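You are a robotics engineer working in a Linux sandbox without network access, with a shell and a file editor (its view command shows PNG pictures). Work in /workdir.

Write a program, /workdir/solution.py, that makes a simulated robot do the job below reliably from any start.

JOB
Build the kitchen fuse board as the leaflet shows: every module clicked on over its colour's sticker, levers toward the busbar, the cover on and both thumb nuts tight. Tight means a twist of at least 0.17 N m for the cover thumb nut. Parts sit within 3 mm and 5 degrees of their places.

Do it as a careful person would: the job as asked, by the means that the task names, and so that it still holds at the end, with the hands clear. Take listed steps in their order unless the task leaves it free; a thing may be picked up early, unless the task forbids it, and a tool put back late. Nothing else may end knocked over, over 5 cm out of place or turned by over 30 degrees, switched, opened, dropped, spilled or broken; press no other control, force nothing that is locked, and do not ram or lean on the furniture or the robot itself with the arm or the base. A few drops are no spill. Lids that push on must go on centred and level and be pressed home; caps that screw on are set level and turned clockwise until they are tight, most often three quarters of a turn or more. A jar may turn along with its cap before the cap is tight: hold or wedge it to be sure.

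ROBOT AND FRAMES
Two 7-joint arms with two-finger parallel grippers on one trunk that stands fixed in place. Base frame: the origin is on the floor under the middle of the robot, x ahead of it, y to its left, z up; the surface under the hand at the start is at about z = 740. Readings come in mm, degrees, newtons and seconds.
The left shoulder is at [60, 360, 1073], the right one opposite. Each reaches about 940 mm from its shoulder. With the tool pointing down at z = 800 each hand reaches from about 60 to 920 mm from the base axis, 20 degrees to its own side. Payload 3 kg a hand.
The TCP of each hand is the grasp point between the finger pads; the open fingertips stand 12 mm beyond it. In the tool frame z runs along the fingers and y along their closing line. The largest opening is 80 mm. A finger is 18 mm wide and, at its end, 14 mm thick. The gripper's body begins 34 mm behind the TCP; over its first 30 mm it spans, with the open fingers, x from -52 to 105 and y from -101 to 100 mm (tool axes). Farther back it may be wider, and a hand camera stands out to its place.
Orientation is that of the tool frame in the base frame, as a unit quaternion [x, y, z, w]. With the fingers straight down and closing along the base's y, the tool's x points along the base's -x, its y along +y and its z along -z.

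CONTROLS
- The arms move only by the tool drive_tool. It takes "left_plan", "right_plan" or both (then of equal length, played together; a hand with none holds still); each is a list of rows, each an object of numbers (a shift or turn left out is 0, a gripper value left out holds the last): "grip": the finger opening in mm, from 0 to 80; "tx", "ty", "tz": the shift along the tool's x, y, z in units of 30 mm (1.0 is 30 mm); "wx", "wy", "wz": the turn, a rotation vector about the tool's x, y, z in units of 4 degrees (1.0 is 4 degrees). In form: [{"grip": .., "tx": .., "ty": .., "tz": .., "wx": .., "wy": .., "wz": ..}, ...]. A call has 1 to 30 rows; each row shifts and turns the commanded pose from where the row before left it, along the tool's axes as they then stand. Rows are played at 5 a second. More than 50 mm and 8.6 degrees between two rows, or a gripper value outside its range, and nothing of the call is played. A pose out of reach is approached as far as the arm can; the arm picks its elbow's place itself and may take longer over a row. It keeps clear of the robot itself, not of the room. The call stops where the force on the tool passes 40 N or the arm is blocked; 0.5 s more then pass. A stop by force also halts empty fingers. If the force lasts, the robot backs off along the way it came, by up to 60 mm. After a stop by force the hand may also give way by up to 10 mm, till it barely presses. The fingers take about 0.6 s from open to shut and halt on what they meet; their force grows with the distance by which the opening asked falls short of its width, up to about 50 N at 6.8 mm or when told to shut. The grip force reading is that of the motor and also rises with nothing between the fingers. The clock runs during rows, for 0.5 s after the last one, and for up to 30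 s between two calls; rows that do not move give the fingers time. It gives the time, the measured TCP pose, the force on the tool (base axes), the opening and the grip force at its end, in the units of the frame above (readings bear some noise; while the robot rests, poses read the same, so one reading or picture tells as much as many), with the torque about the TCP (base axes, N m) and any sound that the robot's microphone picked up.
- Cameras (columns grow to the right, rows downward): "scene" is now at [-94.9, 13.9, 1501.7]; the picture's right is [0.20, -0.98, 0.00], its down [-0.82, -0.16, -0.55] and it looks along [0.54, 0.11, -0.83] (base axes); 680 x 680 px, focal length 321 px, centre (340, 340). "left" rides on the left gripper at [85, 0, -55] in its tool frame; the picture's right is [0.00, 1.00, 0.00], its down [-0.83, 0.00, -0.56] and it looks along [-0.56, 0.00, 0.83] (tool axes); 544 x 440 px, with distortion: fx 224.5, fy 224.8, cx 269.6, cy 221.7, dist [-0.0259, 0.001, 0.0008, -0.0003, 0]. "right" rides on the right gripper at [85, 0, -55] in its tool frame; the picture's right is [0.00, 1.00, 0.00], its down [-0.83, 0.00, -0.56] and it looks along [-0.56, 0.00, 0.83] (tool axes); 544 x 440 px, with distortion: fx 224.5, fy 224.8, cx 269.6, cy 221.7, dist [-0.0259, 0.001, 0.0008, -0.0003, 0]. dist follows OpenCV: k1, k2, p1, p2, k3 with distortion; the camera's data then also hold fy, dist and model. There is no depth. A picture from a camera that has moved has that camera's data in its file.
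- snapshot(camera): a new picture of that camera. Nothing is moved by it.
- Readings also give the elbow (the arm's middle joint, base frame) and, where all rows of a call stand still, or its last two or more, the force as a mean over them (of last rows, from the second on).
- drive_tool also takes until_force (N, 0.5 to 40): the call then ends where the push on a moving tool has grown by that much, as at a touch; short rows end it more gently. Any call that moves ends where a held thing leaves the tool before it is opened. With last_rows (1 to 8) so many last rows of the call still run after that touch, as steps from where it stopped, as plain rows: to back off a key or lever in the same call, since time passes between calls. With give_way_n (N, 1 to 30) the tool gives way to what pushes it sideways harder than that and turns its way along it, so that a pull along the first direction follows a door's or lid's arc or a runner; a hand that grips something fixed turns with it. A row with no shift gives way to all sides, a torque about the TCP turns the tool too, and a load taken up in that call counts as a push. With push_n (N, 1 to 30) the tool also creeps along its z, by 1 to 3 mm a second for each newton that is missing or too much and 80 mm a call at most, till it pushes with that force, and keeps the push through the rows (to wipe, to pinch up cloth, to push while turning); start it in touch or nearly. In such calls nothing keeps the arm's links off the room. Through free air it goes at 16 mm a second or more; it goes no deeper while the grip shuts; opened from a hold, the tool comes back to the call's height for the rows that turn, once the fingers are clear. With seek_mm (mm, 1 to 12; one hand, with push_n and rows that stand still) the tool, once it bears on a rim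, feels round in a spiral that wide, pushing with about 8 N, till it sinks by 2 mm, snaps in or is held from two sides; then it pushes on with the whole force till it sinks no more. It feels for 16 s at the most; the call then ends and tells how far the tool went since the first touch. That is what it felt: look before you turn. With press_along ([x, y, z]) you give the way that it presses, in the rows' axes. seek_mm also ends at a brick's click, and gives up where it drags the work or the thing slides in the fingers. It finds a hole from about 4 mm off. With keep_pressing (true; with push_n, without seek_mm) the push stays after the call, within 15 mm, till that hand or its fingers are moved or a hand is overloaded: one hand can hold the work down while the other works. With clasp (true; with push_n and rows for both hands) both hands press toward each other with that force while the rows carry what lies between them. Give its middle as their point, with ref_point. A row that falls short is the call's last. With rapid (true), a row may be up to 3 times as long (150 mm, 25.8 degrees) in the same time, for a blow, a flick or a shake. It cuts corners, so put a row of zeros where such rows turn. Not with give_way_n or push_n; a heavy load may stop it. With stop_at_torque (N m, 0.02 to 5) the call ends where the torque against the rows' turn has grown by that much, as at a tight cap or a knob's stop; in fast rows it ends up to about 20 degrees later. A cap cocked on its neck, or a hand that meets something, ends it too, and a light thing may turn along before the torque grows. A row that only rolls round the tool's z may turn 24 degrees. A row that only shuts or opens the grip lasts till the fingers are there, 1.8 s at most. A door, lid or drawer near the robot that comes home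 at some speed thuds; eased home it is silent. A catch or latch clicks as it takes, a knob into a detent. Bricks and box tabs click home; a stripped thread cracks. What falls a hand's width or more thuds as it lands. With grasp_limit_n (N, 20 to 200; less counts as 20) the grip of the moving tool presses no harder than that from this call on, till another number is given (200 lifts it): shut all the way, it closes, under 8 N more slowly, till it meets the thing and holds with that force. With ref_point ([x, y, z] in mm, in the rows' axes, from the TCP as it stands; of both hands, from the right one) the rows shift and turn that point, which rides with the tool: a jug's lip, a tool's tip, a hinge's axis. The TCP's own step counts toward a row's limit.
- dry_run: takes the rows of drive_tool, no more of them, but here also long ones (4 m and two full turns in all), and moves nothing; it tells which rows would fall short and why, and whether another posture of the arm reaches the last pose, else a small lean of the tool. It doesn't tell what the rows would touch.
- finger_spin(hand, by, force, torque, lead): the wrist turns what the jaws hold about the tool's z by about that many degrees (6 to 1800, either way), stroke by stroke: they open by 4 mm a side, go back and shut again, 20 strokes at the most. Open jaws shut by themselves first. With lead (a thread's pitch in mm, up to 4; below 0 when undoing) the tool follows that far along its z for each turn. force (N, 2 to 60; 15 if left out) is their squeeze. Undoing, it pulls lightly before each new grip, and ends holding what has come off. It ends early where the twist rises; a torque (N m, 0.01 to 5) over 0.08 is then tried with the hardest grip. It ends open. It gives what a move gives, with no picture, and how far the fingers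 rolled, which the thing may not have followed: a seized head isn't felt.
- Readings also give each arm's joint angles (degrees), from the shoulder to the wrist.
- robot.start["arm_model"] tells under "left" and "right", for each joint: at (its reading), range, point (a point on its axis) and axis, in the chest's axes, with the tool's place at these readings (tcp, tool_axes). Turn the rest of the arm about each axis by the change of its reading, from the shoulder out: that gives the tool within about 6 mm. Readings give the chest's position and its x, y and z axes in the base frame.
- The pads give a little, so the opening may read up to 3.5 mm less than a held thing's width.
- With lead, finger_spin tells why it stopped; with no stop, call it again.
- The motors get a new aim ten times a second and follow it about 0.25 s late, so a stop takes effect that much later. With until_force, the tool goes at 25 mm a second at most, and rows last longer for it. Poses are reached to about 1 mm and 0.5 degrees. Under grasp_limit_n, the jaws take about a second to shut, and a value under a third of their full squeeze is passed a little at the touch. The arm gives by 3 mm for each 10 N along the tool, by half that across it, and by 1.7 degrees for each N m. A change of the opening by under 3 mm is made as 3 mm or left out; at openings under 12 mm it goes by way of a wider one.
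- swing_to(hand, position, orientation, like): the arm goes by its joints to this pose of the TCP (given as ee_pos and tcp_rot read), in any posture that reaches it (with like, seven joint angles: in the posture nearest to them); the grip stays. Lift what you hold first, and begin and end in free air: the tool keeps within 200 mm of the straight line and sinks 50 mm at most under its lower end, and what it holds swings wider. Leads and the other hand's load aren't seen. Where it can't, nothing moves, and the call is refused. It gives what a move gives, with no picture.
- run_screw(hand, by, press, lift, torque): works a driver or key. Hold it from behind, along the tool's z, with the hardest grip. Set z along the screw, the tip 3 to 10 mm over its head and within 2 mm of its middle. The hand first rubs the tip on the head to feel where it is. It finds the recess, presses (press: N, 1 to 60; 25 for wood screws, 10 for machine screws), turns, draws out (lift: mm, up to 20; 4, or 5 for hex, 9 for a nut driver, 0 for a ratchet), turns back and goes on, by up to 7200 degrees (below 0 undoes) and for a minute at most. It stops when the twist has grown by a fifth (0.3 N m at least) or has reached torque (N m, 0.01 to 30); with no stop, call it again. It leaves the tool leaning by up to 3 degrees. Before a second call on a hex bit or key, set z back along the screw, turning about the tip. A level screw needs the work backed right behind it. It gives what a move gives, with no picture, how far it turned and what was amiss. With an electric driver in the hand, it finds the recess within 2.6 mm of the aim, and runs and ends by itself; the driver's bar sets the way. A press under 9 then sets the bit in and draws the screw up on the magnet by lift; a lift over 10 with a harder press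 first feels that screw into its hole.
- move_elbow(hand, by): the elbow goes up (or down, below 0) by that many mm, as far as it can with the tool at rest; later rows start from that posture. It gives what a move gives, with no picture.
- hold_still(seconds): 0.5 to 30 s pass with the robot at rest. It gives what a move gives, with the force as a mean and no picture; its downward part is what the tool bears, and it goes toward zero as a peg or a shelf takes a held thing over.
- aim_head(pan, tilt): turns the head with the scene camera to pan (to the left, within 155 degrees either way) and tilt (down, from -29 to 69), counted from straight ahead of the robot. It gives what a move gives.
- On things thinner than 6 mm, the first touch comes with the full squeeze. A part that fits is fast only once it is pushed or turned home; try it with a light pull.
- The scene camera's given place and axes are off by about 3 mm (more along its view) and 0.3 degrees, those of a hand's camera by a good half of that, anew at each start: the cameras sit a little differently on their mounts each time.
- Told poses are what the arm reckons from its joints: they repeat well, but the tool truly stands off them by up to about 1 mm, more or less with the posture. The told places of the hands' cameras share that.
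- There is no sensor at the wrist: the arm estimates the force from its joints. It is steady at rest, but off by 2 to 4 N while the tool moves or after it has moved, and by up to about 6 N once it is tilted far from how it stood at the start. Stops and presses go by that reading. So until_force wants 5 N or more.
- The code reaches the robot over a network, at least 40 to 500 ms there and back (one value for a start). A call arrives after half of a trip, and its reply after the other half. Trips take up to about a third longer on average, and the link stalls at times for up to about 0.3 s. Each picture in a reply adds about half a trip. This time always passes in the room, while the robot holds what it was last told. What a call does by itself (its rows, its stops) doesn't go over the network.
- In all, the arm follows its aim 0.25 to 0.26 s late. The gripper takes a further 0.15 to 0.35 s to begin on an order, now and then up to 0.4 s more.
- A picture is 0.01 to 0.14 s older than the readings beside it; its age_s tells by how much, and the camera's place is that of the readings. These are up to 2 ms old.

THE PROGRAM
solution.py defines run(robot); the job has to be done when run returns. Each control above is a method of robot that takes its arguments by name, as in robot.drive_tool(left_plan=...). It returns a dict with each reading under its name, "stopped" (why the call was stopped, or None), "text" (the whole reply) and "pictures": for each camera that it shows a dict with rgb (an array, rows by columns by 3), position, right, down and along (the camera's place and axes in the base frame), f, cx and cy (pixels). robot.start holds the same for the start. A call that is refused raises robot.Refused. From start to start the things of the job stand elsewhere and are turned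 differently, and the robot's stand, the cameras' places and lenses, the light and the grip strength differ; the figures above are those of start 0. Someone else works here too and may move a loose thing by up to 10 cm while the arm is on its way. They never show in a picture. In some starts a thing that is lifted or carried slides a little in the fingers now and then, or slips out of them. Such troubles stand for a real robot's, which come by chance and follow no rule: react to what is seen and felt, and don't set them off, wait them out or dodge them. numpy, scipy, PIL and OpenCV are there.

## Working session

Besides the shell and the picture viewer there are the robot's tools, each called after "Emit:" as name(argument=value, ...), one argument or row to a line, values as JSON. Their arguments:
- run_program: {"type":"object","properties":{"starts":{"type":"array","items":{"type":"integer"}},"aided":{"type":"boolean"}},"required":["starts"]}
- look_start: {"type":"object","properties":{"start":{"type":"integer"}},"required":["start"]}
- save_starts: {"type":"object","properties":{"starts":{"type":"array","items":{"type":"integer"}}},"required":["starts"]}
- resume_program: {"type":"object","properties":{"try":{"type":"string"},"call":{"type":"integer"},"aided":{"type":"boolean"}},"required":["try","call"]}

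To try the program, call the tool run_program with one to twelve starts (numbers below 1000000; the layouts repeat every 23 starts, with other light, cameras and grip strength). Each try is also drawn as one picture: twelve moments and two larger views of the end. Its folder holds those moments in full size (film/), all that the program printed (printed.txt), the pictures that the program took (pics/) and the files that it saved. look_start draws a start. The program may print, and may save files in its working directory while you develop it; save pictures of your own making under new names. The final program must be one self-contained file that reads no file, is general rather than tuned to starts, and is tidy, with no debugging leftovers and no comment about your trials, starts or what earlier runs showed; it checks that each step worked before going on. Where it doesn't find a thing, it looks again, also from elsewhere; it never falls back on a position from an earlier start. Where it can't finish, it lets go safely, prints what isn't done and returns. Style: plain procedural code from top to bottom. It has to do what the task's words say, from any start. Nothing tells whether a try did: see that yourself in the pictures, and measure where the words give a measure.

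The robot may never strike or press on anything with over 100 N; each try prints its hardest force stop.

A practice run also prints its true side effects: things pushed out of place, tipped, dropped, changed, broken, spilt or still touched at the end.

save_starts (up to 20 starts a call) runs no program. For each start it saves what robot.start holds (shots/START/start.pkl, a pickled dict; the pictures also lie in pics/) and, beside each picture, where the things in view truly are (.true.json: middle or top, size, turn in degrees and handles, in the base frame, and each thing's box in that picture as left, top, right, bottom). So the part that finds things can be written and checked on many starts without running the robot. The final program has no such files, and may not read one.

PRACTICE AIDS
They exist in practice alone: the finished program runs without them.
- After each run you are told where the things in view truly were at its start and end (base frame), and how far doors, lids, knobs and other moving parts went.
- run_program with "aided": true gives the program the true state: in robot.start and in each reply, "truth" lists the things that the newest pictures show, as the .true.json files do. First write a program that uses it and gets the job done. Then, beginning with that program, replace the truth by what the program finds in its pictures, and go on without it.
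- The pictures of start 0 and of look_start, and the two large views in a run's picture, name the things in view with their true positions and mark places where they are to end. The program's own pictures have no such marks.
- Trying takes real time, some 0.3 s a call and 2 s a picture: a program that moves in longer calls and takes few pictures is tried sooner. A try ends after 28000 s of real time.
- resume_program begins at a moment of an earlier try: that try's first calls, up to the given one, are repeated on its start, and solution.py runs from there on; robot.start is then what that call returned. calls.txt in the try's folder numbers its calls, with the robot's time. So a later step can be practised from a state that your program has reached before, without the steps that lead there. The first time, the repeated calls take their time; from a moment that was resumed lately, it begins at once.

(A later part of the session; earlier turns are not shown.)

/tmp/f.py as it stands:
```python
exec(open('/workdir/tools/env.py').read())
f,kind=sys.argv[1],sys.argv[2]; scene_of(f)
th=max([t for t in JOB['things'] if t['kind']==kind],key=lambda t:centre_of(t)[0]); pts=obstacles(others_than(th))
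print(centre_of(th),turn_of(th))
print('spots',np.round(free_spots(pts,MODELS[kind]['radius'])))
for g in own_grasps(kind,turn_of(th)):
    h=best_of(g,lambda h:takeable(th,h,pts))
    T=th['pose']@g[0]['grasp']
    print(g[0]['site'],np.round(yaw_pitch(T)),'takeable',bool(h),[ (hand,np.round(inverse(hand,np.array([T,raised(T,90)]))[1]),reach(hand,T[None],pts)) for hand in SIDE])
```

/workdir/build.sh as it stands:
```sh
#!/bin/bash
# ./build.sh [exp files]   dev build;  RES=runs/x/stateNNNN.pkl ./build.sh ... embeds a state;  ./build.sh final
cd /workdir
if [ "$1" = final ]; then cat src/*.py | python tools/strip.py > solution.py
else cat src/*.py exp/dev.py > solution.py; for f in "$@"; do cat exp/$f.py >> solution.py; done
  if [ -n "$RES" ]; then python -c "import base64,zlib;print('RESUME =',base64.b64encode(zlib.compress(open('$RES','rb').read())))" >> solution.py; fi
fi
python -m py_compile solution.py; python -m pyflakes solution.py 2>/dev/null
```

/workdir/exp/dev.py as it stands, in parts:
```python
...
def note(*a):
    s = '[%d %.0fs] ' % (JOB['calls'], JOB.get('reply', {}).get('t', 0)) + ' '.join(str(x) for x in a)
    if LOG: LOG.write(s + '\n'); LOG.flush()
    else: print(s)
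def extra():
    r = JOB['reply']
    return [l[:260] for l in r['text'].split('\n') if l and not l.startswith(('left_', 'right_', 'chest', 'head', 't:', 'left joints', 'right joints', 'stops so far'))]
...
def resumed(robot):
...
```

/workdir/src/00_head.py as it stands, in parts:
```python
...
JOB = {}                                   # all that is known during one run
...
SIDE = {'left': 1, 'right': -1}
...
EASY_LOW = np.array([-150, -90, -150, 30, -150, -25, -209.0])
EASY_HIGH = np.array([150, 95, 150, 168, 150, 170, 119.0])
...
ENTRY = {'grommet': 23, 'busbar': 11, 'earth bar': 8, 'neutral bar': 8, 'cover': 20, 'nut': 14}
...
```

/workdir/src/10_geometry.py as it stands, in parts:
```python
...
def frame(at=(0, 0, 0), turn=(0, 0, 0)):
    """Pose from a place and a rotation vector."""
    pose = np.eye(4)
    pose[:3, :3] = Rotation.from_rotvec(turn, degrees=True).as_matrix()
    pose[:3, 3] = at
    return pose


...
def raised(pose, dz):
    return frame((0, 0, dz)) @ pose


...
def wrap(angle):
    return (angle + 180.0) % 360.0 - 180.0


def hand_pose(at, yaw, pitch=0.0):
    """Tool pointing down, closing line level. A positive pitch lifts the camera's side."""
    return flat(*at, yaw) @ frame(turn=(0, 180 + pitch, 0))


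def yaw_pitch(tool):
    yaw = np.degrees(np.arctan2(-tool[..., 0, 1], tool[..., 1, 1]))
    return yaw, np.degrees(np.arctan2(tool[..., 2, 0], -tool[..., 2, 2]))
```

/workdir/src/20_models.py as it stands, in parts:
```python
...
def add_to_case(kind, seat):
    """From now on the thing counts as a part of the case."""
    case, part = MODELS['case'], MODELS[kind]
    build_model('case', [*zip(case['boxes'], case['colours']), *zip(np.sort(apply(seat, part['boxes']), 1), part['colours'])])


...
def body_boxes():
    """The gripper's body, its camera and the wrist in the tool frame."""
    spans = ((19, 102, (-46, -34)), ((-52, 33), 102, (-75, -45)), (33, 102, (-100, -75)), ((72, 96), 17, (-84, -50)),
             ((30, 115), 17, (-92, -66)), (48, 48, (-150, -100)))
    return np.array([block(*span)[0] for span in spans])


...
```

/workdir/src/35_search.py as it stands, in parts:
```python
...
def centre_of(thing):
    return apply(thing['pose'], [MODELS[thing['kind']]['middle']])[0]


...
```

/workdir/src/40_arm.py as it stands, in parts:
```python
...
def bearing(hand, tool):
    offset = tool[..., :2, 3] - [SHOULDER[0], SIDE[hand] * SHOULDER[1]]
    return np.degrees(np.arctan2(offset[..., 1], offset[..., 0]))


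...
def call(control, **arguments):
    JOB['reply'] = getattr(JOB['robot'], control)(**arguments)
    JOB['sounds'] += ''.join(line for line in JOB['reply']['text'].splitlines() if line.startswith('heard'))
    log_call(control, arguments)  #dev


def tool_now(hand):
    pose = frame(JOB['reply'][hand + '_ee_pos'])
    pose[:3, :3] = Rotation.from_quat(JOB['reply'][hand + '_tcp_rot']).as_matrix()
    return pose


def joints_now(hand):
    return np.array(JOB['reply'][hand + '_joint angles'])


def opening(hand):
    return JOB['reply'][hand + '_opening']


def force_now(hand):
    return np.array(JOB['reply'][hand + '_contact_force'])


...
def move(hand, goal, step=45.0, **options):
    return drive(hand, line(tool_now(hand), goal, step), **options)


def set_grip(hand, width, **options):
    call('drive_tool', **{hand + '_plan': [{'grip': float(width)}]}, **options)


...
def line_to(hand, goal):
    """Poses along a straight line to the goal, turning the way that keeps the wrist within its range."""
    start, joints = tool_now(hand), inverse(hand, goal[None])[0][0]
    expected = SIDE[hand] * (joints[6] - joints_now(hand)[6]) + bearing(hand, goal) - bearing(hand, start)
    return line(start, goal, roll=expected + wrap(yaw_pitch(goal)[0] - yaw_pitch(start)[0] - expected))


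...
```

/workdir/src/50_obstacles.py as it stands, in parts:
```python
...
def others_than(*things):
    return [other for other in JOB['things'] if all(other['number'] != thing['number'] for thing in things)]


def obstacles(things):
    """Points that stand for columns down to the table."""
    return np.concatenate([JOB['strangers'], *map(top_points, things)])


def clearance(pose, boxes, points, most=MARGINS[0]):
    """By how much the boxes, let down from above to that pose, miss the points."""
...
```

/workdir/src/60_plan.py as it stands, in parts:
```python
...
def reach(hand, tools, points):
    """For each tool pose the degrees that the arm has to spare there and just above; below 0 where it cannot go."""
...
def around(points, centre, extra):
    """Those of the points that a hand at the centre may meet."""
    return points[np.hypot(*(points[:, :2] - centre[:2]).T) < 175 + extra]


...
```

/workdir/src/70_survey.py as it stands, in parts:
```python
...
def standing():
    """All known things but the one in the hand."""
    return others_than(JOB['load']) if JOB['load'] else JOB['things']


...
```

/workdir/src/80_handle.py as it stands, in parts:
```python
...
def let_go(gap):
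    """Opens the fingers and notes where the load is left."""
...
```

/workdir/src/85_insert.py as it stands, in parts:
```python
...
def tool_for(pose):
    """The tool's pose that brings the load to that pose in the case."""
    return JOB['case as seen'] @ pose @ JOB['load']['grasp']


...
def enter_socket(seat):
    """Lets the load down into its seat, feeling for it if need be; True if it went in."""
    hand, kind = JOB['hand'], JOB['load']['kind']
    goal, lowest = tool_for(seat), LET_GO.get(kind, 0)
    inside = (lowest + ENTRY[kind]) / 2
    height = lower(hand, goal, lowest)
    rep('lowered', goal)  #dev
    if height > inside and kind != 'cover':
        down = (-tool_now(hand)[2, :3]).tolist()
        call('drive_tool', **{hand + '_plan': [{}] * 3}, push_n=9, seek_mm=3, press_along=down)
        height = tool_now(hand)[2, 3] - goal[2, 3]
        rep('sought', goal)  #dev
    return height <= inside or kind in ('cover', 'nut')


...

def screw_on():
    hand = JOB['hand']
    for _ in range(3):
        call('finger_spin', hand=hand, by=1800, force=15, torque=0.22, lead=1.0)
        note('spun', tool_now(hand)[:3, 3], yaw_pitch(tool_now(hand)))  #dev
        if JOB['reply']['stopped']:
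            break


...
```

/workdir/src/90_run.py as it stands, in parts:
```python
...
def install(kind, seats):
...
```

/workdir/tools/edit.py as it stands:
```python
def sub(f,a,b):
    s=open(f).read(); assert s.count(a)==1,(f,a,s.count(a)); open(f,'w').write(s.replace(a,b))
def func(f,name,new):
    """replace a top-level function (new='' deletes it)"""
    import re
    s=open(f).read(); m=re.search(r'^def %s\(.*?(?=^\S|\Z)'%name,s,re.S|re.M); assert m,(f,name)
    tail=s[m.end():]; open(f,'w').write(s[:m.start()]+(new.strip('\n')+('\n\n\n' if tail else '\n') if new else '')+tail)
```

```bash
cd /workdir && cat > exp/e13.py <<'EOF'

def st(tag):
    h = 'right'; t = tool_now(h); C = JOB['case']['pose']; r = JOB['reply']
    print(tag, (np.linalg.inv(C) @ t)[:3, 3].round(2).tolist(), np.round(yaw_pitch(t), 1), 'F', force_now(h), 'Tz %.3f' % r[h + '_wrist_torque'][2], 'op', opening(h), 'j7', joints_now(h)[6], 't', r['t'], [l[:150] for l in extra() if not l.startswith('truth')])
def truth():
    r = JOB['robot'].snapshot(camera='right')
    for t in r.get('truth', []):
        if 'nut' in str(t.get('name', '')) or 'case' in str(t.get('name', '')): print('   ', {k: v for k, v in t.items() if k != 'box'})
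def run(robot):
    resumed(robot); JOB['hand'] = 'right'; h = 'right'
    print(robot.start['arm_model']['right']['range'])
    st('start'); truth()
    for k in range(5):
        call('drive_tool', right_plan=[{'wz': 5.0}] * 4, push_n=4); st('cw 80')
        set_grip(h, 31); 
        call('drive_tool', right_plan=[{'wz': -5.0}] * 4); st('back')
        set_grip(h, 0); st('shut')
    truth()
    call('finger_spin', hand=h, by=-180, force=15, torque=0.22, lead=1.0); st('spin -180 +1'); truth()
    call('finger_spin', hand=h, by=180, force=15, torque=0.22, lead=1.0); st('spin +180 +1'); truth()
EOF
RES=runs/017_start40/state0996.pkl ./build.sh e13
```

```text
(no output)
```

Emit:
resume_program(
  try="017_start40",
  call=1026,
  aided=true,
)

```text
start 40: the program ran to its end; ended at 1407 s after 26 calls; force stops 2, the hardest at 43 N; side effects: none; picture: runs/018_start40/film.png
truly, at the start (base frame, mm): fuse board case middle [563.0, 99.0, 776.0], turned 94.0 degrees; cable entry grommet middle [229.0, -155.0, 751.0], turned 104.0 degrees; cable entry grommet middle [373.0, -9.0, 751.0], turned 81.0 degrees; cable entry grommet middle [424.0, -12.0, 751.0], turned 148.0 degrees; yellow busbar middle [433.0, 93.0, 753.0], turned -77.0 degrees; fuse board cover middle [566.0, -155.0, 754.0], turned 178.0 degrees; red isolator middle [321.0, -190.0, 758.0], turned -14.0 degrees; yellow safety trip middle [305.0, -48.0, 758.0], turned 9.0 degrees; black hob breaker middle [792.0, 29.0, 777.0], turned 167.0 degrees; purple oven breaker middle [895.0, -18.0, 777.0], turned -166.0 degrees; blue worktop breaker middle [411.0, -130.0, 777.0], turned -176.0 degrees; orange washer breaker middle [691.0, -10.0, 777.0], turned -161.0 degrees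; pink fridge breaker middle [854.0, -24.0, 777.0], turned 180.0 degrees; green lighting breaker middle [722.0, -110.0, 777.0], turned 177.0 degrees; blanking module middle [859.0, -126.0, 773.0], turned -93.0 degrees; rail end stop middle [734.0, 174.0, 759.0], turned 173.0 degrees
truly, at the end (base frame, mm): fuse board case middle [564.0, 99.0, 776.0], turned 94.0 degrees; cable entry grommet middle [488.0, 41.0, 758.0], turned 94.0 degrees; cable entry grommet middle [481.0, 146.0, 758.0], turned 94.0 degrees; cable entry grommet middle [485.0, 93.0, 758.0], turned -86.0 degrees; yellow busbar middle [612.0, 112.0, 757.0], turned 94.0 degrees; fuse board cover middle [564.0, 99.0, 784.0], turned 94.0 degrees; red isolator middle [569.0, 18.0, 783.0], turned 94.0 degrees; yellow safety trip middle [567.0, 54.0, 783.0], turned 93.0 degrees; black hob breaker middle [565.0, 81.0, 783.0], turned 93.0 degrees; purple oven breaker middle [564.0, 99.0, 783.0], turned 93.0 degrees; blue worktop breaker middle [562.0, 117.0, 783.0], turned 94.0 degrees; orange washer breaker middle [561.0, 135.0, 783.0], turned 93.0 degrees; pink fridge breaker middle [560.0, 153.0, 783.0], turned 94.0 degrees; green lighting breaker middle [559.0, 171.0, 783.0], turned 94.0 degrees; blanking module middle [558.0, 188.0, 779.0], turned -86.0 degrees; rail end stop middle [570.0, -5.0, 765.0], turned 94.0 degrees
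topped in row 3 (right hand): the force on the tool changed by as much as was asked; the commanded pose now lies on the row's line, as far along as t"]
    {'name': 'fuse board case', 'centre': [564.0, 99.0, 776.0], 'size': [250.0, 160.0, 72.0], 'yaw': 94.0, 'tilt': 0, 'foot_top_z': [740.0, 812.0]}
cw 80 [-102.65, 55.26, 82.4] [-16.6  -0.1] F [-2.7 -2.1  2.2] Tz -0.100 op 25.2 j7 47.4 t 1359.6 []
back [-102.41, 54.44, 82.6] [64.3  0.3] F [0.1 0.3 1.3] Tz -0.250 op 31.3 j7 -23.5 t 1362.4 []
shut [-102.43, 55.54, 82.4] [63.9  0.3] F [ 1.1 -1.   0.1] Tz -0.220 op 24.5 j7 -23.1 t 1363.6 []
cw 80 [-103.56, 55.22, 82.0] [-16.2  -0. ] F [-0.8 -5.   3.8] Tz -0.170 op 24.5 j7 48.0 t 1365.2 []
back [-101.57, 54.98, 81.1] [64.1  0.2] F [0.3 0.7 0.8] Tz -0.300 op 31.6 j7 -22.3 t 1368.5 []
shut [-101.85, 55.2, 80.9] [63.8  0.2] F [-1.   0.   1.1] Tz -0.130 op 24.1 j7 -22.1 t 1370.0 []
cw 80 [-103.5, 54.61, 80.6] [-16.6  -0. ] F [-1.1 -2.6  6.6] Tz -0.230 op 24.1 j7 48.8 t 1371.7 []
back [-101.83, 55.6, 79.4] [64.1  0.2] F [-1.7 -1.4  1.8] Tz -0.170 op 30.9 j7 -21.8 t 1375.2 []
shut [-101.56, 55.18, 79.3] [64.1  0.2] F [-1.8 -1.3  2.8] Tz -0.230 op 25.2 j7 -21.7 t 1376.5 []
cw 80 [-103.52, 54.31, 79.1] [-16.4  -0.2] F [-1.3 -4.1  6.3] Tz -0.080 op 25.2 j7 49.7 t 1378.1 []
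back [-102.11, 55.82, 77.1] [64.1  0.1] F [-0.6 -1.9  0.4] Tz -0.220 op 30.9 j7 -20.5 t 1381.6 []
shut [-102.43, 55.54, 77.1] [63.8  0.2] F [ 0.5 -1.9  1.3] Tz -0.230 op 25.2 j7 -20.3 t 1383.0 []
cw 80 [-103.26, 55.2, 76.9] [-16.3  -0. ] F [ 0.  -1.8  3.8] Tz -0.180 op 25.2 j7 50.1 t 1384.6 []
back [-101.74, 55.39, 76.0] [64.4  0.3] F [0.2 0.5 0.9] Tz -0.150 op 31.3 j7 -20.0 t 1387.4 []
shut [-101.75, 55.19, 76.0] [64.1  0.2] F [1.  0.4 0.9] Tz -0.060 op 24.8 j7 -19.8 t 1388.5 []
    {'name': 'fuse board case', 'centre': [564.0, 99.0, 776.0], 'size': [250.0, 160.0, 72.0], 'yaw': 94.0, 'tilt': 0, 'foot_top_z': [740.0, 812.0]}
spin -180 +1 [-104.46, 56.68, 76.7] [-116.1   -0.1] F [-1.  -0.5  1.3] Tz -0.210 op 39.1 j7 -177.1 t 1397.0 ['fingers rolled: -180.0', 'strokes: 2']
    {'name': 'fuse board case', 'centre': [564.0, 99.0, 776.0], 'size': [250.0, 160.0, 72.0], 'yaw': 94.0, 'tilt': 0, 'foot_top_z': [740.0, 812.0]}
spin +180 +1 [-101.76, 55.09, 76.0] [63.7  0.2] F [-2.4  0.6 -0.2] Tz -0.120 op 39.1 j7 -17.4 t 1406.3 ['fingers rolled: 180.0', 'strokes: 2']
    {'name': 'fuse board case', 'centre': [564.0, 99.0, 776.0], 'size': [250.0, 160.0, 72.0], 'yaw': 94.0, 'tilt': 0, 'foot_top_z': [740.0, 812.0]}
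```

```bash
cd /workdir && head -c 3000 runs/018_start40/printed.txt; echo; cat runs/018_start40/trace.txt | cut -c1-150 | head -8; ls runs/018_start40 runs/018_start40/pics
```

```text
[[-164.0, 164.0], [-99.0, 99.0], [-164.0, 164.0], [6.0, 174.0], [-164.0, 164.0], [-33.0, 179.0], [-209.0, 119.0]]
start [-102.23, 55.63, 86.3] [63.8  0.3] F [-1.1 -1.7 -0.1] Tz -0.260 op 25.2 j7 -23.6 t 1352.8 ["stopped in row 3 (right hand): the force on the tool changed by as much as was asked; the commanded pose now lies on the row's line, as far along as t"]
    {'name': 'fuse board case', 'centre': [564.0, 99.0, 776.0], 'size': [250.0, 160.0, 72.0], 'yaw': 94.0, 'tilt': 0, 'foot_top_z': [740.0, 812.0]}
cw 80 [-102.65, 55.26, 82.4] [-16.6  -0.1] F [-2.7 -2.1  2.2] Tz -0.100 op 25.2 j7 47.4 t 1359.6 []
back [-102.41, 54.44, 82.6] [64.3  0.3] F [0.1 0.3 1.3] Tz -0.250 op 31.3 j7 -23.5 t 1362.4 []
shut [-102.43, 55.54, 82.4] [63.9  0.3] F [ 1.1 -1.   0.1] Tz -0.220 op 24.5 j7 -23.1 t 1363.6 []
cw 80 [-103.56, 55.22, 82.0] [-16.2  -0. ] F [-0.8 -5.   3.8] Tz -0.170 op 24.5 j7 48.0 t 1365.2 []
back [-101.57, 54.98, 81.1] [64.1  0.2] F [0.3 0.7 0.8] Tz -0.300 op 31.6 j7 -22.3 t 1368.5 []
shut [-101.85, 55.2, 80.9] [63.8  0.2] F [-1.   0.   1.1] Tz -0.130 op 24.1 j7 -22.1 t 1370.0 []
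cw 80 [-103.5, 54.61, 80.6] [-16.6  -0. ] F [-1.1 -2.6  6.6] Tz -0.230 op 24.1 j7 48.8 t 1371.7 []
back [-101.83, 55.6, 79.4] [64.1  0.2] F [-1.7 -1.4  1.8] Tz -0.170 op 30.9 j7 -21.8 t 1375.2 []
shut [-101.56, 55.18, 79.3] [64.1  0.2] F [-1.8 -1.3  2.8] Tz -0.230 op 25.2 j7 -21.7 t 1376.5 []
cw 80 [-103.52, 54.31, 79.1] [-16.4  -0.2] F [-1.3 -4.1  6.3] Tz -0.080 op 25.2 j7 49.7 t 1378.1 []
back [-102.11, 55.82, 77.1] [64.1  0.1] F [-0.6 -1.9  0.4] Tz -0.220 op 30.9 j7 -20.5 t 1381.6 []
shut [-102.43, 55.54, 77.1] [63.8  0.2] F [ 0.5 -1.9  1.3] Tz -0.230 op 25.2 j7 -20.3 t 1383.0 []
cw 80 [-103.26, 55.2, 76.9] [-16.3  -0. ] F [ 0.  -1.8  3.8] Tz -0.180 op 25.2 j7 50.1 t 1384.6 []
back [-101.74, 55.39, 76.0] [64.4  0.3] F [0.2 0.5 0.9] Tz -0.150 op 31.3 j7 -20.0 t 1387.4 []
shut [-101.75, 55.19, 76.0] [64.1  0.2] F [1.  0.4 0.9] Tz -0.060 op 24.8 j7 -19.8 t 1388.5 []
    {'name': 'fuse board case', 'centre': [564.0, 99.0, 776.0], 'size': [250.0, 160.0, 72.0], 'yaw': 94.0, 'tilt': 0, 'foot_top_z': [740.0, 812.0]}
spin -180 +1 [-104.46, 56.68, 76.7] [-116.1   -0.1] F [-1.  -0.5  1.3] Tz -0.210 op 39.1 j7 -177.1 t 1397.0 ['fingers rolled: -180.0', 'strokes: 2']
    {'name': 'fuse board case', 'centre': [564.0, 99.0, 776.0], 'size': [250.0, 160.0, 72.0], 'yaw': 94.0, 'tilt': 0, 'foot_top_z': [740.0, 812.0]}
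spin +180 +1 [-101.76, 55.09, 76.0] [63.7  0.2] F [-2.4  0.6 -0.2] Tz -0.120 op 39.1 j7 -17.4 t 1406.3 ['fingers rolled: 180.0', 'strokes: 2']
    {'name': 'fuse board case', 'centre': [564.0, 99.0, 776.0], 'size': [250.0, 160.0, 72.0], 'yaw': 94.0, 'tilt': 0, 'foot_top_z': [740.0, 812.0]}

997 drive r [-102.7   55.3   82.4] [-16.6  -0.1] F [-1.9  2.8  2.2] T [ 17.  -9. -10.] op 25.2  
998 drive r [-101.7   54.7   82.5] [-16.2  -0.1] F [0.4 0.6 0. ] T [ 14. -21. -25.] op 31.3  
999 drive r [-102.4   54.4   82.6] [64.3  0.3] F [ 0.3 -0.1  1.3] T [ 19. -21. -25.] op 31.3  
1000 drive r [-102.4   55.5   82.4] [63.9  0.3] F [-1.1 -1.   0.1] T [  3.  -6. -22.] op 24.5  
1001 drive r [-103.6   55.2   82. ] [-16.2  -0. ] F [-4.9  1.1  3.8] T [ 23. -14. -17.] op 24.5  
1002 drive r [-103.6   55.2   82. ] [-16.2  -0. ] F [0.  1.8 1.2] T [ 19. -18. -17.] op 31.6  
1003 drive r [-101.6   55.    81.1] [64.1  0.2] F [ 0.7 -0.3  0.8] T [ 15. -11. -30.] op 31.6  
1004 drive r [-101.9   55.2   80.9] [63.8  0.2] F [0.1 1.  1.1] T [ 14. -27. -13.] op 24.1  
runs/018_start40:
calls.txt
film
film.png
log.txt
pics
printed.txt
solution.py
trace.txt

runs/018_start40/pics:
1086_right.json
1086_right.png
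1108_right.json
1108_right.png
1110_right.json
1110_right.png
1112_right.json
1112_right.png
```

```bash
cd /workdir && cat > exp/e13.py <<'EOF'

def st(tag):
    h = 'right'; t = tool_now(h); C = JOB['case']['pose']; r = JOB['reply']
    print(tag, (np.linalg.inv(C) @ t)[:3, 3].round(1).tolist(), np.round(yaw_pitch(t)), 'F', force_now(h), 'Tz %.2f' % r[h + '_wrist_torque'][2], 'op', opening(h), 'j7', joints_now(h)[6], 't', r['t'], [l[:110] for l in extra() if not l.startswith('truth')])
def truth():
    for cam in ('right', 'scene'):
        r = JOB['robot'].snapshot(camera=cam)
        ts = [t for t in r.get('truth', []) if 'nut' in t['name'] and t['centre'][2] > 780 or 'case' in t['name']]
        if len(ts) > 1: break
    print('   ', [(t['name'][-4:], t['centre'], t['yaw'], t['tilt']) + tuple((k, v) for k, v in t.items() if k not in ('name', 'centre', 'yaw', 'tilt', 'size', 'box', 'foot_top_z')) for t in ts])
def run(robot):
    resumed(robot); JOB['hand'] = 'right'; h = 'right'
    truth()
    call('drive_tool', right_plan=[{}] * 3, push_n=4); st('push'); truth()
    call('drive_tool', right_plan=[{'wz': 5.0}] * 6, push_n=4); st('cw 120'); truth()
    for k in range(6):
        call('finger_spin', hand=h, by=720, force=15, torque=0.22, lead=1.0); st('spin'); truth()
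        if JOB['reply']['stopped']: break
EOF
RES=runs/017_start40/state0996.pkl ./build.sh e13
```

```text
(no output)
```

Emit:
resume_program(
  try="017_start40",
  call=1026,
  aided=true,
)

```text
start 40: the program ran to its end; ended at 1381 s after 7 calls; force stops 0; side effects: board nut1 is still touched; picture: runs/019_start40/film.png
truly, at the start (base frame, mm): fuse board case middle [563.0, 99.0, 776.0], turned 94.0 degrees; cable entry grommet middle [229.0, -155.0, 751.0], turned 104.0 degrees; cable entry grommet middle [373.0, -9.0, 751.0], turned 81.0 degrees; cable entry grommet middle [424.0, -12.0, 751.0], turned 148.0 degrees; yellow busbar middle [433.0, 93.0, 753.0], turned -77.0 degrees; fuse board cover middle [566.0, -155.0, 754.0], turned 178.0 degrees; red isolator middle [321.0, -190.0, 758.0], turned -14.0 degrees; yellow safety trip middle [305.0, -48.0, 758.0], turned 9.0 degrees; black hob breaker middle [792.0, 29.0, 777.0], turned 167.0 degrees; purple oven breaker middle [895.0, -18.0, 777.0], turned -166.0 degrees; blue worktop breaker middle [411.0, -130.0, 777.0], turned -176.0 degrees; orange washer breaker middle [691.0, -10.0, 777.0], turned -161.0 degrees; pink fridge breaker middle [854.0, -24.0, 777.0], turned 180.0 degrees; green lighting breaker middle [722.0, -110.0, 777.0], turned 177.0 degrees; blanking module middle [859.0, -126.0, 773.0], turned -93.0 degrees; rail end stop middle [734.0, 174.0, 759.0], turned 173.0 degrees
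truly, at the end (base frame, mm): fuse board case middle [565.0, 99.0, 776.0], turned 94.0 degrees; cable entry grommet middle [490.0, 41.0, 758.0], turned 94.0 degrees; cable entry grommet middle [482.0, 145.0, 758.0], turned 94.0 degrees; cable entry grommet middle [486.0, 93.0, 758.0], turned -86.0 degrees; fuse board cover middle [565.0, 99.0, 784.0], turned 95.0 degrees; red isolator middle [571.0, 18.0, 783.0], turned 95.0 degrees; yellow safety trip middle [568.0, 55.0, 782.0], turned 94.0 degrees; black hob breaker middle [566.0, 82.0, 782.0], turned 94.0 degrees; purple oven breaker middle [565.0, 99.0, 783.0], turned 94.0 degrees; blue worktop breaker middle [563.0, 117.0, 783.0], turned 94.0 degrees; orange washer breaker middle [562.0, 135.0, 783.0], turned 94.0 degrees; pink fridge breaker middle [561.0, 153.0, 783.0], turned 95.0 degrees; green lighting breaker middle [559.0, 171.0, 783.0], turned 94.0 degrees; blanking module middle [558.0, 189.0, 779.0], turned -86.0 degrees; cover thumb nut middle [516.0, -9.0, 812.0], turned -135.0 degrees; cover thumb nut middle [322.0, 67.0, 748.0], turned -34.0 degrees
    [('case', [564.0, 99.0, 776.0], 94.0, 0), (' nut', [515.0, -8.0, 819.0], 25.0, 1)]
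push [-102.6, 55.2, 86.2] [64. -0.] F [-3.7 -2.9  4. ] Tz -0.30 op 25.2 j7 -24.5 t 1359.3 []
    [('case', [564.0, 99.0, 776.0], 94.0, 0), (' nut', [515.0, -8.0, 819.0], 25.0, 1)]
cw 120 [-102.5, 55.1, 82.4] [-56.  -0.] F [ 0.   0.6 -0.3] Tz -0.24 op 25.2 j7 82.9 t 1361.7 []
    [('case', [564.0, 99.0, 776.0], 94.0, 0), (' nut', [515.0, -9.0, 815.0], -95.0, 1)]
spin [-102.4, 53.9, 85.0] [85.  0.] F [-2.4 -0.1  1.6] Tz -0.13 op 25.2 j7 -41.3 t 1380.5 ['fingers rolled: 40.0', 'strokes: 2', 'stopped: it has come off its thread and is still held']
    [('case', [565.0, 99.0, 776.0], 94.0, 0), (' nut', [516.0, -9.0, 812.0], -135.0, 0)]
```

```bash
cd /workdir && python - <<'EOF'
import re
s=open('exp/e13.py').read()
s=s[:s.index('def run')]+'''def run(robot):
    resumed(robot); JOB['hand'] = 'right'; h = 'right'
    call('drive_tool', right_plan=[{}] * 3, push_n=4); st('push')
    call('drive_tool', right_plan=[{'wz': 5.0}] * 6, push_n=5); st('cw 120'); truth()
    call('drive_tool', right_plan=[{}] * 8, push_n=6); st('push'); truth()
    for k in range(2):
        set_grip(h, 31); 
        call('drive_tool', right_plan=[{'wz': -5.0}] * 12); st('back'); truth()
        set_grip(h, 0); st('shut')
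        call('drive_tool', right_plan=[{'wz': 5.0}] * 12, push_n=5); st('cw 240'); truth()
    for k in range(6):
        call('finger_spin', hand=h, by=720, force=15, torque=0.22, lead=1.0); st('spin'); truth()
        if JOB['reply']['stopped']: break
'''
open('exp/e13.py','w').write(s)
EOF
RES=runs/017_start40/state0996.pkl ./build.sh e13
```

```text
(no output)
```

Emit:
resume_program(
  try="017_start40",
  call=1026,
  aided=true,
)

```text
start 40: the program ran to its end; ended at 1398 s after 19 calls; force stops 0; side effects: board nut1 is still touched; picture: runs/020_start40/film.png
truly, at the start (base frame, mm): fuse board case middle [563.0, 99.0, 776.0], turned 94.0 degrees; cable entry grommet middle [229.0, -155.0, 751.0], turned 104.0 degrees; cable entry grommet middle [373.0, -9.0, 751.0], turned 81.0 degrees; cable entry grommet middle [424.0, -12.0, 751.0], turned 148.0 degrees; yellow busbar middle [433.0, 93.0, 753.0], turned -77.0 degrees; fuse board cover middle [566.0, -155.0, 754.0], turned 178.0 degrees; red isolator middle [321.0, -190.0, 758.0], turned -14.0 degrees; yellow safety trip middle [305.0, -48.0, 758.0], turned 9.0 degrees; black hob breaker middle [792.0, 29.0, 777.0], turned 167.0 degrees; purple oven breaker middle [895.0, -18.0, 777.0], turned -166.0 degrees; blue worktop breaker middle [411.0, -130.0, 777.0], turned -176.0 degrees; orange washer breaker middle [691.0, -10.0, 777.0], turned -161.0 degrees; pink fridge breaker middle [854.0, -24.0, 777.0], turned 180.0 degrees; green lighting breaker middle [722.0, -110.0, 777.0], turned 177.0 degrees; blanking module middle [859.0, -126.0, 773.0], turned -93.0 degrees; rail end stop middle [734.0, 174.0, 759.0], turned 173.0 degrees
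truly, at the end (base frame, mm): fuse board case middle [564.0, 99.0, 776.0], turned 94.0 degrees; cable entry grommet middle [489.0, 41.0, 758.0], turned 94.0 degrees; cable entry grommet middle [482.0, 145.0, 758.0], turned 94.0 degrees; cable entry grommet middle [485.0, 93.0, 758.0], turned -86.0 degrees; fuse board cover middle [564.0, 99.0, 784.0], turned 94.0 degrees; red isolator middle [570.0, 20.0, 782.0], turned 94.0 degrees; yellow safety trip middle [567.0, 55.0, 782.0], turned 94.0 degrees; black hob breaker middle [565.0, 81.0, 782.0], turned 94.0 degrees; purple oven breaker middle [564.0, 99.0, 783.0], turned 94.0 degrees; blue worktop breaker middle [563.0, 117.0, 783.0], turned 94.0 degrees; orange washer breaker middle [561.0, 135.0, 783.0], turned 94.0 degrees; pink fridge breaker middle [560.0, 153.0, 783.0], turned 94.0 degrees; green lighting breaker middle [559.0, 171.0, 783.0], turned 94.0 degrees; blanking module middle [558.0, 188.0, 779.0], turned -86.0 degrees; cover thumb nut middle [515.0, -9.0, 811.0], turned 104.0 degrees; cover thumb nut middle [322.0, 67.0, 748.0], turned -34.0 degrees
push [-102.7, 55.2, 86.1] [64.  0.] F [-2.7 -5.7  5.9] Tz -0.19 op 25.2 j7 -24.1 t 1358.7 []
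cw 120 [-102.8, 55.6, 79.4] [-56.  -0.] F [-4.  -2.8  0.5] Tz -0.10 op 25.2 j7 82.5 t 1360.8 []
    [('case', [564.0, 99.0, 776.0], 94.0, 0), (' nut', [515.0, -9.0, 812.0], -95.0, 0)]
push [-102.8, 55.5, 79.4] [-56.  -0.] F [-5.6 -4.2  4.8] Tz -0.10 op 25.2 j7 82.5 t 1363.4 []
    [('case', [564.0, 99.0, 776.0], 94.0, 0), (' nut', [515.0, -9.0, 812.0], -95.0, 0)]
back [-101.7, 55.0, 78.4] [-176.   -0.] F [-0.2  0.3  1. ] Tz -0.21 op 31.3 j7 -128.7 t 1368.6 []
    [('case', [564.0, 99.0, 776.0], 94.0, 0), (' nut', [515.0, -9.0, 812.0], -95.0, 0)]
shut [-103.4, 54.6, 78.6] [-176.   -0.] F [ 0.4 -2.7  2.2] Tz -0.20 op 24.8 j7 -128.5 t 1370.0 []
cw 240 [-102.7, 55.5, 77.8] [-56.  -0.] F [-3.4 -4.9  3.4] Tz -0.16 op 24.8 j7 83.7 t 1373.6 []
    [('case', [564.0, 99.0, 776.0], 94.0, 0), (' nut', [515.0, -9.0, 812.0], 27.0, 0)]
back [-101.9, 55.1, 77.0] [-176.    0.] F [-1.3  0.3  1.1] Tz -0.15 op 30.6 j7 -127.0 t 1378.6 []
    [('case', [564.0, 99.0, 776.0], 94.0, 0), (' nut', [515.0, -9.0, 812.0], 27.0, 0)]
shut [-103.5, 55.1, 76.9] [-176.   -0.] F [-1.3 -3.4  0.3] Tz -0.20 op 24.5 j7 -127.2 t 1380.4 []
cw 240 [-103.0, 55.5, 76.2] [-56.  -0.] F [-2.7 -4.3  6.3] Tz -0.10 op 24.1 j7 84.6 t 1384.0 []
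    [('case', [564.0, 99.0, 776.0], 94.0, 0), (' nut', [515.0, -9.0, 811.0], 145.0, 0)]
spin [-103.0, 55.5, 76.4] [84.  0.] F [-1.7  0.6  0. ] Tz -0.18 op 24.5 j7 -37.2 t 1397.4 ['fingers rolled: 40.0', 'strokes: 2', 'stopped: it has come off its thread and is still held']
    [('case', [564.0, 99.0, 776.0], 94.0, 0), (' nut', [515.0, -9.0, 811.0], 104.0, 0)]
```

```bash
cd /workdir && python - <<'EOF'
import re
s=open('exp/e13.py').read()
s=s[:s.index('def run')]+'''def run(robot):
    resumed(robot); JOB['hand'] = 'right'; h = 'right'
    call('drive_tool', right_plan=[{}] * 3, push_n=4)
    call('drive_tool', right_plan=[{'wz': 5.0}] * 6, push_n=5)
    call('drive_tool', right_plan=[{}] * 8, push_n=6); st('push')
    for k in range(2):
        set_grip(h, 31); 
        call('drive_tool', right_plan=[{'wz': -5.0}] * 12)
        set_grip(h, 0)
        call('drive_tool', right_plan=[{'wz': 5.0}] * 12, push_n=5); st('cw 240')
    set_grip(h, 31); truth()
    for kw in (dict(by=360, lead=1.0), dict(by=360), dict(by=360, lead=1.0, force=30), dict(by=360, lead=1.0, torque=0.22), dict(by=720, lead=1.0), dict(by=720, lead=1.0), dict(by=720, lead=1.0)):
        call('finger_spin', hand=h, **kw); st(str(kw)); truth()
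    print(JOB['reply']['text'][:1200])
'''
open('exp/e13.py','w').write(s)
EOF
RES=runs/017_start40/state0996.pkl ./build.sh e13
```

```text
(no output)
```

Emit:
resume_program(
  try="017_start40",
  call=1026,
  aided=true,
)

```text
start 40: the program ran to its end; ended at 1608 s after 27 calls; force stops 0; side effects: none; picture: runs/021_start40/film.png
truly, at the start (base frame, mm): fuse board case middle [563.0, 99.0, 776.0], turned 94.0 degrees; cable entry grommet middle [229.0, -155.0, 751.0], turned 104.0 degrees; cable entry grommet middle [373.0, -9.0, 751.0], turned 81.0 degrees; cable entry grommet middle [424.0, -12.0, 751.0], turned 148.0 degrees; yellow busbar middle [433.0, 93.0, 753.0], turned -77.0 degrees; fuse board cover middle [566.0, -155.0, 754.0], turned 178.0 degrees; red isolator middle [321.0, -190.0, 758.0], turned -14.0 degrees; yellow safety trip middle [305.0, -48.0, 758.0], turned 9.0 degrees; black hob breaker middle [792.0, 29.0, 777.0], turned 167.0 degrees; purple oven breaker middle [895.0, -18.0, 777.0], turned -166.0 degrees; blue worktop breaker middle [411.0, -130.0, 777.0], turned -176.0 degrees; orange washer breaker middle [691.0, -10.0, 777.0], turned -161.0 degrees; pink fridge breaker middle [854.0, -24.0, 777.0], turned 180.0 degrees; green lighting breaker middle [722.0, -110.0, 777.0], turned 177.0 degrees; blanking module middle [859.0, -126.0, 773.0], turned -93.0 degrees; rail end stop middle [734.0, 174.0, 759.0], turned 173.0 degrees
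truly, at the end (base frame, mm): fuse board case middle [564.0, 99.0, 776.0], turned 94.0 degrees; cable entry grommet middle [489.0, 41.0, 758.0], turned 94.0 degrees; cable entry grommet middle [482.0, 146.0, 758.0], turned 94.0 degrees; cable entry grommet middle [485.0, 93.0, 758.0], turned -86.0 degrees; fuse board cover middle [564.0, 99.0, 784.0], turned 94.0 degrees; red isolator middle [570.0, 19.0, 782.0], turned 94.0 degrees; yellow safety trip middle [567.0, 55.0, 782.0], turned 94.0 degrees; black hob breaker middle [565.0, 81.0, 782.0], turned 94.0 degrees; purple oven breaker middle [564.0, 99.0, 783.0], turned 94.0 degrees; blue worktop breaker middle [563.0, 117.0, 783.0], turned 94.0 degrees; orange washer breaker middle [561.0, 135.0, 783.0], turned 93.0 degrees; pink fridge breaker middle [560.0, 153.0, 783.0], turned 94.0 degrees; green lighting breaker middle [559.0, 171.0, 783.0], turned 94.0 degrees; blanking module middle [558.0, 188.0, 779.0], turned -86.0 degrees; cover thumb nut middle [515.0, -9.0, 806.0], turned -126.0 degrees; cover thumb nut middle [322.0, 67.0, 748.0], turned -34.0 degrees
trokes: 3']
    [('case', [564.0, 99.0, 776.0], 94.0, 0), (' nut', [515.0, -9.0, 810.0], 102.0, 0)]
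{'by': 360, 'lead': 1.0, 'force': 30} [-103.5, 55.3, 73.4] [-95.  -0.] F [-0.5  0.   2. ] Tz -0.18 op 38.4 j7 118.1 t 1447.8 ['fingers rolled: 360.0', 'strokes: 3']
    [('case', [564.0, 99.0, 776.0], 94.0, 0), (' nut', [515.0, -9.0, 809.0], 102.0, 0)]
{'by': 360, 'lead': 1.0, 'torque': 0.22} [-102.8, 55.3, 72.6] [-96.   0.] F [-1.2  0.3  0.4] Tz -0.26 op 38.4 j7 118.7 t 1477.3 ['fingers rolled: 360.0', 'strokes: 3']
    [('case', [564.0, 99.0, 776.0], 94.0, 0), (' nut', [515.0, -9.0, 808.0], 102.0, 0)]
{'by': 720, 'lead': 1.0} [-103.2, 55.8, 71.7] [161.  -1.] F [-0.3  0.2  0.8] Tz -0.12 op 38.4 j7 -104.0 t 1550.8 ['fingers rolled: 583.0', 'strokes: 8', 'stopped: it turns too hard, or the strokes slip, at about 0.59 N m']
    [('case', [564.0, 99.0, 776.0], 94.0, 0), (' nut', [515.0, -9.0, 806.0], -110.0, 0)]
{'by': 720, 'lead': 1.0} [-103.7, 56.3, 71.6] [-150.   -0.] F [ 0.2 -0.2  0.5] Tz -0.16 op 38.1 j7 -147.4 t 1579.0 ['fingers rolled: 9.0', 'strokes: 4', 'stopped: it turns too hard, or the strokes slip, at about 0.56 N m']
    [('case', [564.0, 99.0, 776.0], 94.0, 0), (' nut', [515.0, -9.0, 806.0], -117.0, 0)]
{'by': 720, 'lead': 1.0} [-103.4, 55.8, 72.1] [-143.   -0.] F [-1.7 -0.8  2. ] Tz -0.13 op 40.5 j7 -152.6 t 1607.5 ['fingers rolled: 21.0', 'strokes: 4', 'stopped: it turns too hard, or the strokes slip, at about 0.81 N m']
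    [('case', [564.0, 99.0, 776.0], 94.0, 0), (' nut', [515.0, -9.0, 806.0], -126.0, 0)]
t: 1607.5
left_ee_pos: [379.8, 460.1, 1329.8]
left_tcp_rot: [0.001, 1.0, 0.0, 0.0]
left_contact_force: [-0.2, -1.9, -2.9]
left_mean force: [-0.17, -1.94, -2.82]
left_wrist_torque: [0.04, 0.07, 0.11]
left_opening: 61.5
left_grasp_force: 0.1
left_joint angles: [-16.7, -34.8, -0.4, 113.3, -0.2, 101.5, -17.1]
left_elbow: [-47.8, 327.9, 1380.1]
right_ee_pos: [514.7, -8.9, 812.1]
right_tcp_rot: [0.949, 0.314, -0.002, 0.001]
right_contact_force: [-1.7, -0.8, 2.0]
right_mean force: [-1.67, -0.67, 1.95]
right_wrist_torque: [0.39, -0.11, -0.13]
right_opening: 40.5
right_grasp_force: 0.1
right_joint angles: [-3.4, 37.6, 40.3, 119.0, -40.0, 37.9, -152.6]
right_elbow: [306.1, -321.0, 1285.0]
chest position: [-0.0, 0.0, 1072.8]
chest axes: [[1.0, 0.0, 0.0], [0.0, 1.0, 0.0], [0.0, 0.0, 1.0]]
head pan, tilt: [-14.4, 60.3]
stops so far: 2, the hardest at 43 N
fingers rolled: 21.0
strokes: 4
stopped: it turns too hard, or the strokes slip, at about 0.81 N m
```

```bash
cd /workdir && head -12 runs/021_start40/printed.txt | cut -c1-260
```

```text
push [-102.7, 55.7, 79.4] [-56.  -0.] F [-3.4 -3.9  4.5] Tz -0.09 op 25.2 j7 82.7 t 1363.0 []
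cw 240 [-102.6, 55.9, 77.3] [-56.  -0.] F [-1.9 -4.8  4.2] Tz -0.19 op 24.8 j7 83.8 t 1372.5 []
cw 240 [-103.4, 55.3, 74.9] [-56.  -0.] F [-3.  -5.4  2.7] Tz -0.05 op 24.1 j7 84.8 t 1382.6 []
    [('case', [564.0, 99.0, 776.0], 94.0, 0), (' nut', [515.0, -9.0, 811.0], 143.0, 0)]
{'by': 360, 'lead': 1.0} [-103.4, 55.4, 75.2] [84.  0.] F [ 0.7 -1.3  1.4] Tz -0.18 op 24.5 j7 -37.6 t 1398.6 ['fingers rolled: 40.0', 'strokes: 2', 'stopped: it has come off its thread and is still held']
    [('case', [564.0, 99.0, 776.0], 94.0, 0), (' nut', [515.0, -9.0, 811.0], 103.0, 0)]
{'by': 360} [-103.0, 55.4, 74.1] [-96.  -0.] F [-1.4 -0.5  0.5] Tz -0.08 op 38.4 j7 118.8 t 1418.5 ['fingers rolled: 360.0', 'strokes: 3']
    [('case', [564.0, 99.0, 776.0], 94.0, 0), (' nut', [515.0, -9.0, 810.0], 102.0, 0)]
{'by': 360, 'lead': 1.0, 'force': 30} [-103.5, 55.3, 73.4] [-95.  -0.] F [-0.5  0.   2. ] Tz -0.18 op 38.4 j7 118.1 t 1447.8 ['fingers rolled: 360.0', 'strokes: 3']
    [('case', [564.0, 99.0, 776.0], 94.0, 0), (' nut', [515.0, -9.0, 809.0], 102.0, 0)]
{'by': 360, 'lead': 1.0, 'torque': 0.22} [-102.8, 55.3, 72.6] [-96.   0.] F [-1.2  0.3  0.4] Tz -0.26 op 38.4 j7 118.7 t 1477.3 ['fingers rolled: 360.0', 'strokes: 3']
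    [('case', [564.0, 99.0, 776.0], 94.0, 0), (' nut', [515.0, -9.0, 808.0], 102.0, 0)]
```

```bash
cd /workdir && cat tools/edit.py && cat > /tmp/p.py <<'EOF'
exec(open('tools/edit.py').read())
func('src/85_insert.py', 'screw_on', '''def twist_now(hand):
    return JOB['reply'][hand + '_wrist_torque'][2]


def roll(hand, by, step, **options):
    """Turns the tool clockwise about its own axis; gives how far it got."""
    count, before = int(np.ceil(abs(by) / step)), yaw_pitch(tool_now(hand))[0]
    call('drive_tool', **{hand + '_plan': [{'wz': float(by / count / 4)}] * max(1, count)}, **options)
    return (before - yaw_pitch(tool_now(hand))[0] + 30 * np.sign(by)) % (360 * np.sign(by)) - 30 * np.sign(by)


def free_stroke(hand, centre):
    """The yaws at which the longest stroke at that place begins and ends."""
    points = around(obstacles(standing()), centre, 60)
    middle = bearing(hand, frame(centre)) + SIDE[hand] * (EASY_LOW[6] + EASY_HIGH[6]) / 2
    yaws = middle + np.arange(120, -121, -10)
    tools = np.array([hand_pose(centre, yaw) for yaw in yaws])
    free = (reach(hand, tools, points) > 0) & [clearance(tool, body_boxes(), points) >= 7 for tool in tools]
    runs = np.split(np.arange(len(yaws)), np.flatnonzero(np.diff(free)) + 1)
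    longest = max(runs, key=lambda run: free[run].sum())
    return yaws[longest[0]], yaws[longest[-1]]


def screw_on(seat):
    """Turns the nut down, stroke by stroke; True once it is tight."""
    hand = JOB['hand']
    centre = np.append(tool_now(hand)[:2, 3], tool_for(seat)[2, 3] + 3)
    first, last = free_stroke(hand, centre)
    note('stroke', first, last)  #dev
    turned, free = 0, []
    while turned < 3400 and len(free) < 40:
        set_grip(hand, 32)
        path = line_to(hand, hand_pose(centre, first))
        back = wrap(np.diff([yaw_pitch(pose)[0] for pose in path])).sum()
        roll(hand, -back, 20)
        move(hand, hand_pose(centre, first))
        set_grip(hand, 0)
        free.append(twist_now(hand))
        turned += roll(hand, first - last, 8, push_n=5, stop_at_torque=0.25)
        note('turned', turned, 'twist', twist_now(hand), 'from', free[-1], JOB['reply']['stopped'])  #dev
        if JOB['reply']['stopped']:
            for _ in range(3):
                turned += roll(hand, 4, 1)
                note('   more', turned, 'twist', twist_now(hand))  #dev
            return True
    return False
''')
sub('src/85_insert.py', "                screw_on()\n", "                screw_on(seat)\n")
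sub('src/85_insert.py', "    inside = (lowest + ENTRY[kind]) / 2\n", "    inside = (lowest + ENTRY[kind]) / 2 + 3 * (kind == 'nut')\n")
EOF
python /tmp/p.py && cat > exp/e14.py <<'EOF'

def truth():
    for cam in (JOB['hand'], 'scene'):
        r = JOB['robot'].snapshot(camera=cam)
        ts = [t for t in r.get('truth', []) if 'nut' in t['name'] and t['centre'][2] > 780 or 'case' in t['name']]
        if len(ts) > 1: break
    print('   ', [(t['name'][-4:], t['centre'], t['yaw'], t['tilt']) for t in ts])
def run(robot):
    resumed(robot); JOB['hand'] = h = 'right'
    kind, seats = JOB['to do'][0]
    nut = min((t for t in JOB['things'] if t['kind'] == 'nut'), key=lambda t: np.linalg.norm(centre_of(t)[:2] - (349, 144)))
    JOB['case as seen'] = JOB['case']['pose']
    seat = seats[0]
    JOB['load'] = dict(nut, grasp=np.linalg.inv(raised(JOB['case']['pose'] @ seat, 13.8)) @ tool_now(h), width=24, opening=opening(h))
    move(h, raised(tool_now(h), 3))
    print(enter_socket(seat)); truth()
    print(screw_on(seat)); truth()
    let_go(32); JOB['things'] = others_than(nut); move(h, raised(tool_now(h), 45)); add_to_case(kind, seat); JOB['to do'].pop(0)
    print(install(*JOB['to do'][0])); truth()
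EOF
RES=runs/017_start40/state0996.pkl ./build.sh e14
```

```text
def sub(f,a,b):
    s=open(f).read(); assert s.count(a)==1,(f,a,s.count(a)); open(f,'w').write(s.replace(a,b))
def func(f,name,new):
    """replace a top-level function (new='' deletes it)"""
    import re
    s=open(f).read(); m=re.search(r'^def %s\(.*?(?=^\S|\Z)'%name,s,re.S|re.M); assert m,(f,name)
    tail=s[m.end():]; open(f,'w').write(s[:m.start()]+(new.strip('\n')+('\n\n\n' if tail else '\n') if new else '')+tail)
```

Emit:
resume_program(
  try="017_start40",
  call=1026,
  aided=true,
)

```text
start 40: the program ran to its end; ended at 1496 s after 76 calls; force stops 0; side effects: none; picture: runs/022_start40/film.png
truly, at the start (base frame, mm): fuse board case middle [563.0, 99.0, 776.0], turned 94.0 degrees; cable entry grommet middle [229.0, -155.0, 751.0], turned 104.0 degrees; cable entry grommet middle [373.0, -9.0, 751.0], turned 81.0 degrees; cable entry grommet middle [424.0, -12.0, 751.0], turned 148.0 degrees; yellow busbar middle [433.0, 93.0, 753.0], turned -77.0 degrees; fuse board cover middle [566.0, -155.0, 754.0], turned 178.0 degrees; red isolator middle [321.0, -190.0, 758.0], turned -14.0 degrees; yellow safety trip middle [305.0, -48.0, 758.0], turned 9.0 degrees; black hob breaker middle [792.0, 29.0, 777.0], turned 167.0 degrees; purple oven breaker middle [895.0, -18.0, 777.0], turned -166.0 degrees; blue worktop breaker middle [411.0, -130.0, 777.0], turned -176.0 degrees; orange washer breaker middle [691.0, -10.0, 777.0], turned -161.0 degrees; pink fridge breaker middle [854.0, -24.0, 777.0], turned 180.0 degrees; green lighting breaker middle [722.0, -110.0, 777.0], turned 177.0 degrees; blanking module middle [859.0, -126.0, 773.0], turned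 -93.0 degrees; rail end stop middle [734.0, 174.0, 759.0], turned 173.0 degrees
truly, at the end (base frame, mm): fuse board case middle [564.0, 99.0, 776.0], turned 94.0 degrees; cable entry grommet middle [488.0, 41.0, 758.0], turned 94.0 degrees; cable entry grommet middle [482.0, 145.0, 758.0], turned 94.0 degrees; cable entry grommet middle [485.0, 93.0, 758.0], turned -86.0 degrees; fuse board cover middle [564.0, 98.0, 784.0], turned 94.0 degrees; red isolator middle [569.0, 18.0, 783.0], turned 94.0 degrees; yellow safety trip middle [567.0, 54.0, 783.0], turned 93.0 degrees; black hob breaker middle [565.0, 81.0, 783.0], turned 93.0 degrees; purple oven breaker middle [564.0, 99.0, 783.0], turned 93.0 degrees; blue worktop breaker middle [563.0, 116.0, 783.0], turned 94.0 degrees; orange washer breaker middle [561.0, 134.0, 783.0], turned 93.0 degrees; pink fridge breaker middle [560.0, 152.0, 783.0], turned 94.0 degrees; green lighting breaker middle [559.0, 170.0, 783.0], turned 94.0 degrees; blanking module middle [558.0, 188.0, 779.0], turned -86.0 degrees; cover thumb nut middle [515.0, -9.0, 812.0], turned 116.0 degrees; cover thumb nut middle [613.0, 206.0, 810.0], turned -72.0 degrees
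True
    [('case', [564.0, 99.0, 776.0], 94.0, 0), (' nut', [515.0, -9.0, 812.0], 24.0, 0)]
True
    [('case', [564.0, 98.0, 776.0], 94.0, 0), (' nut', [515.0, -9.0, 812.0], 116.0, 0)]
True
    [('case', [564.0, 99.0, 776.0], 94.0, 0), (' nut', [515.0, -9.0, 812.0], 116.0, 0), (' nut', [613.0, 206.0, 810.0], -72.0, 0)]
```

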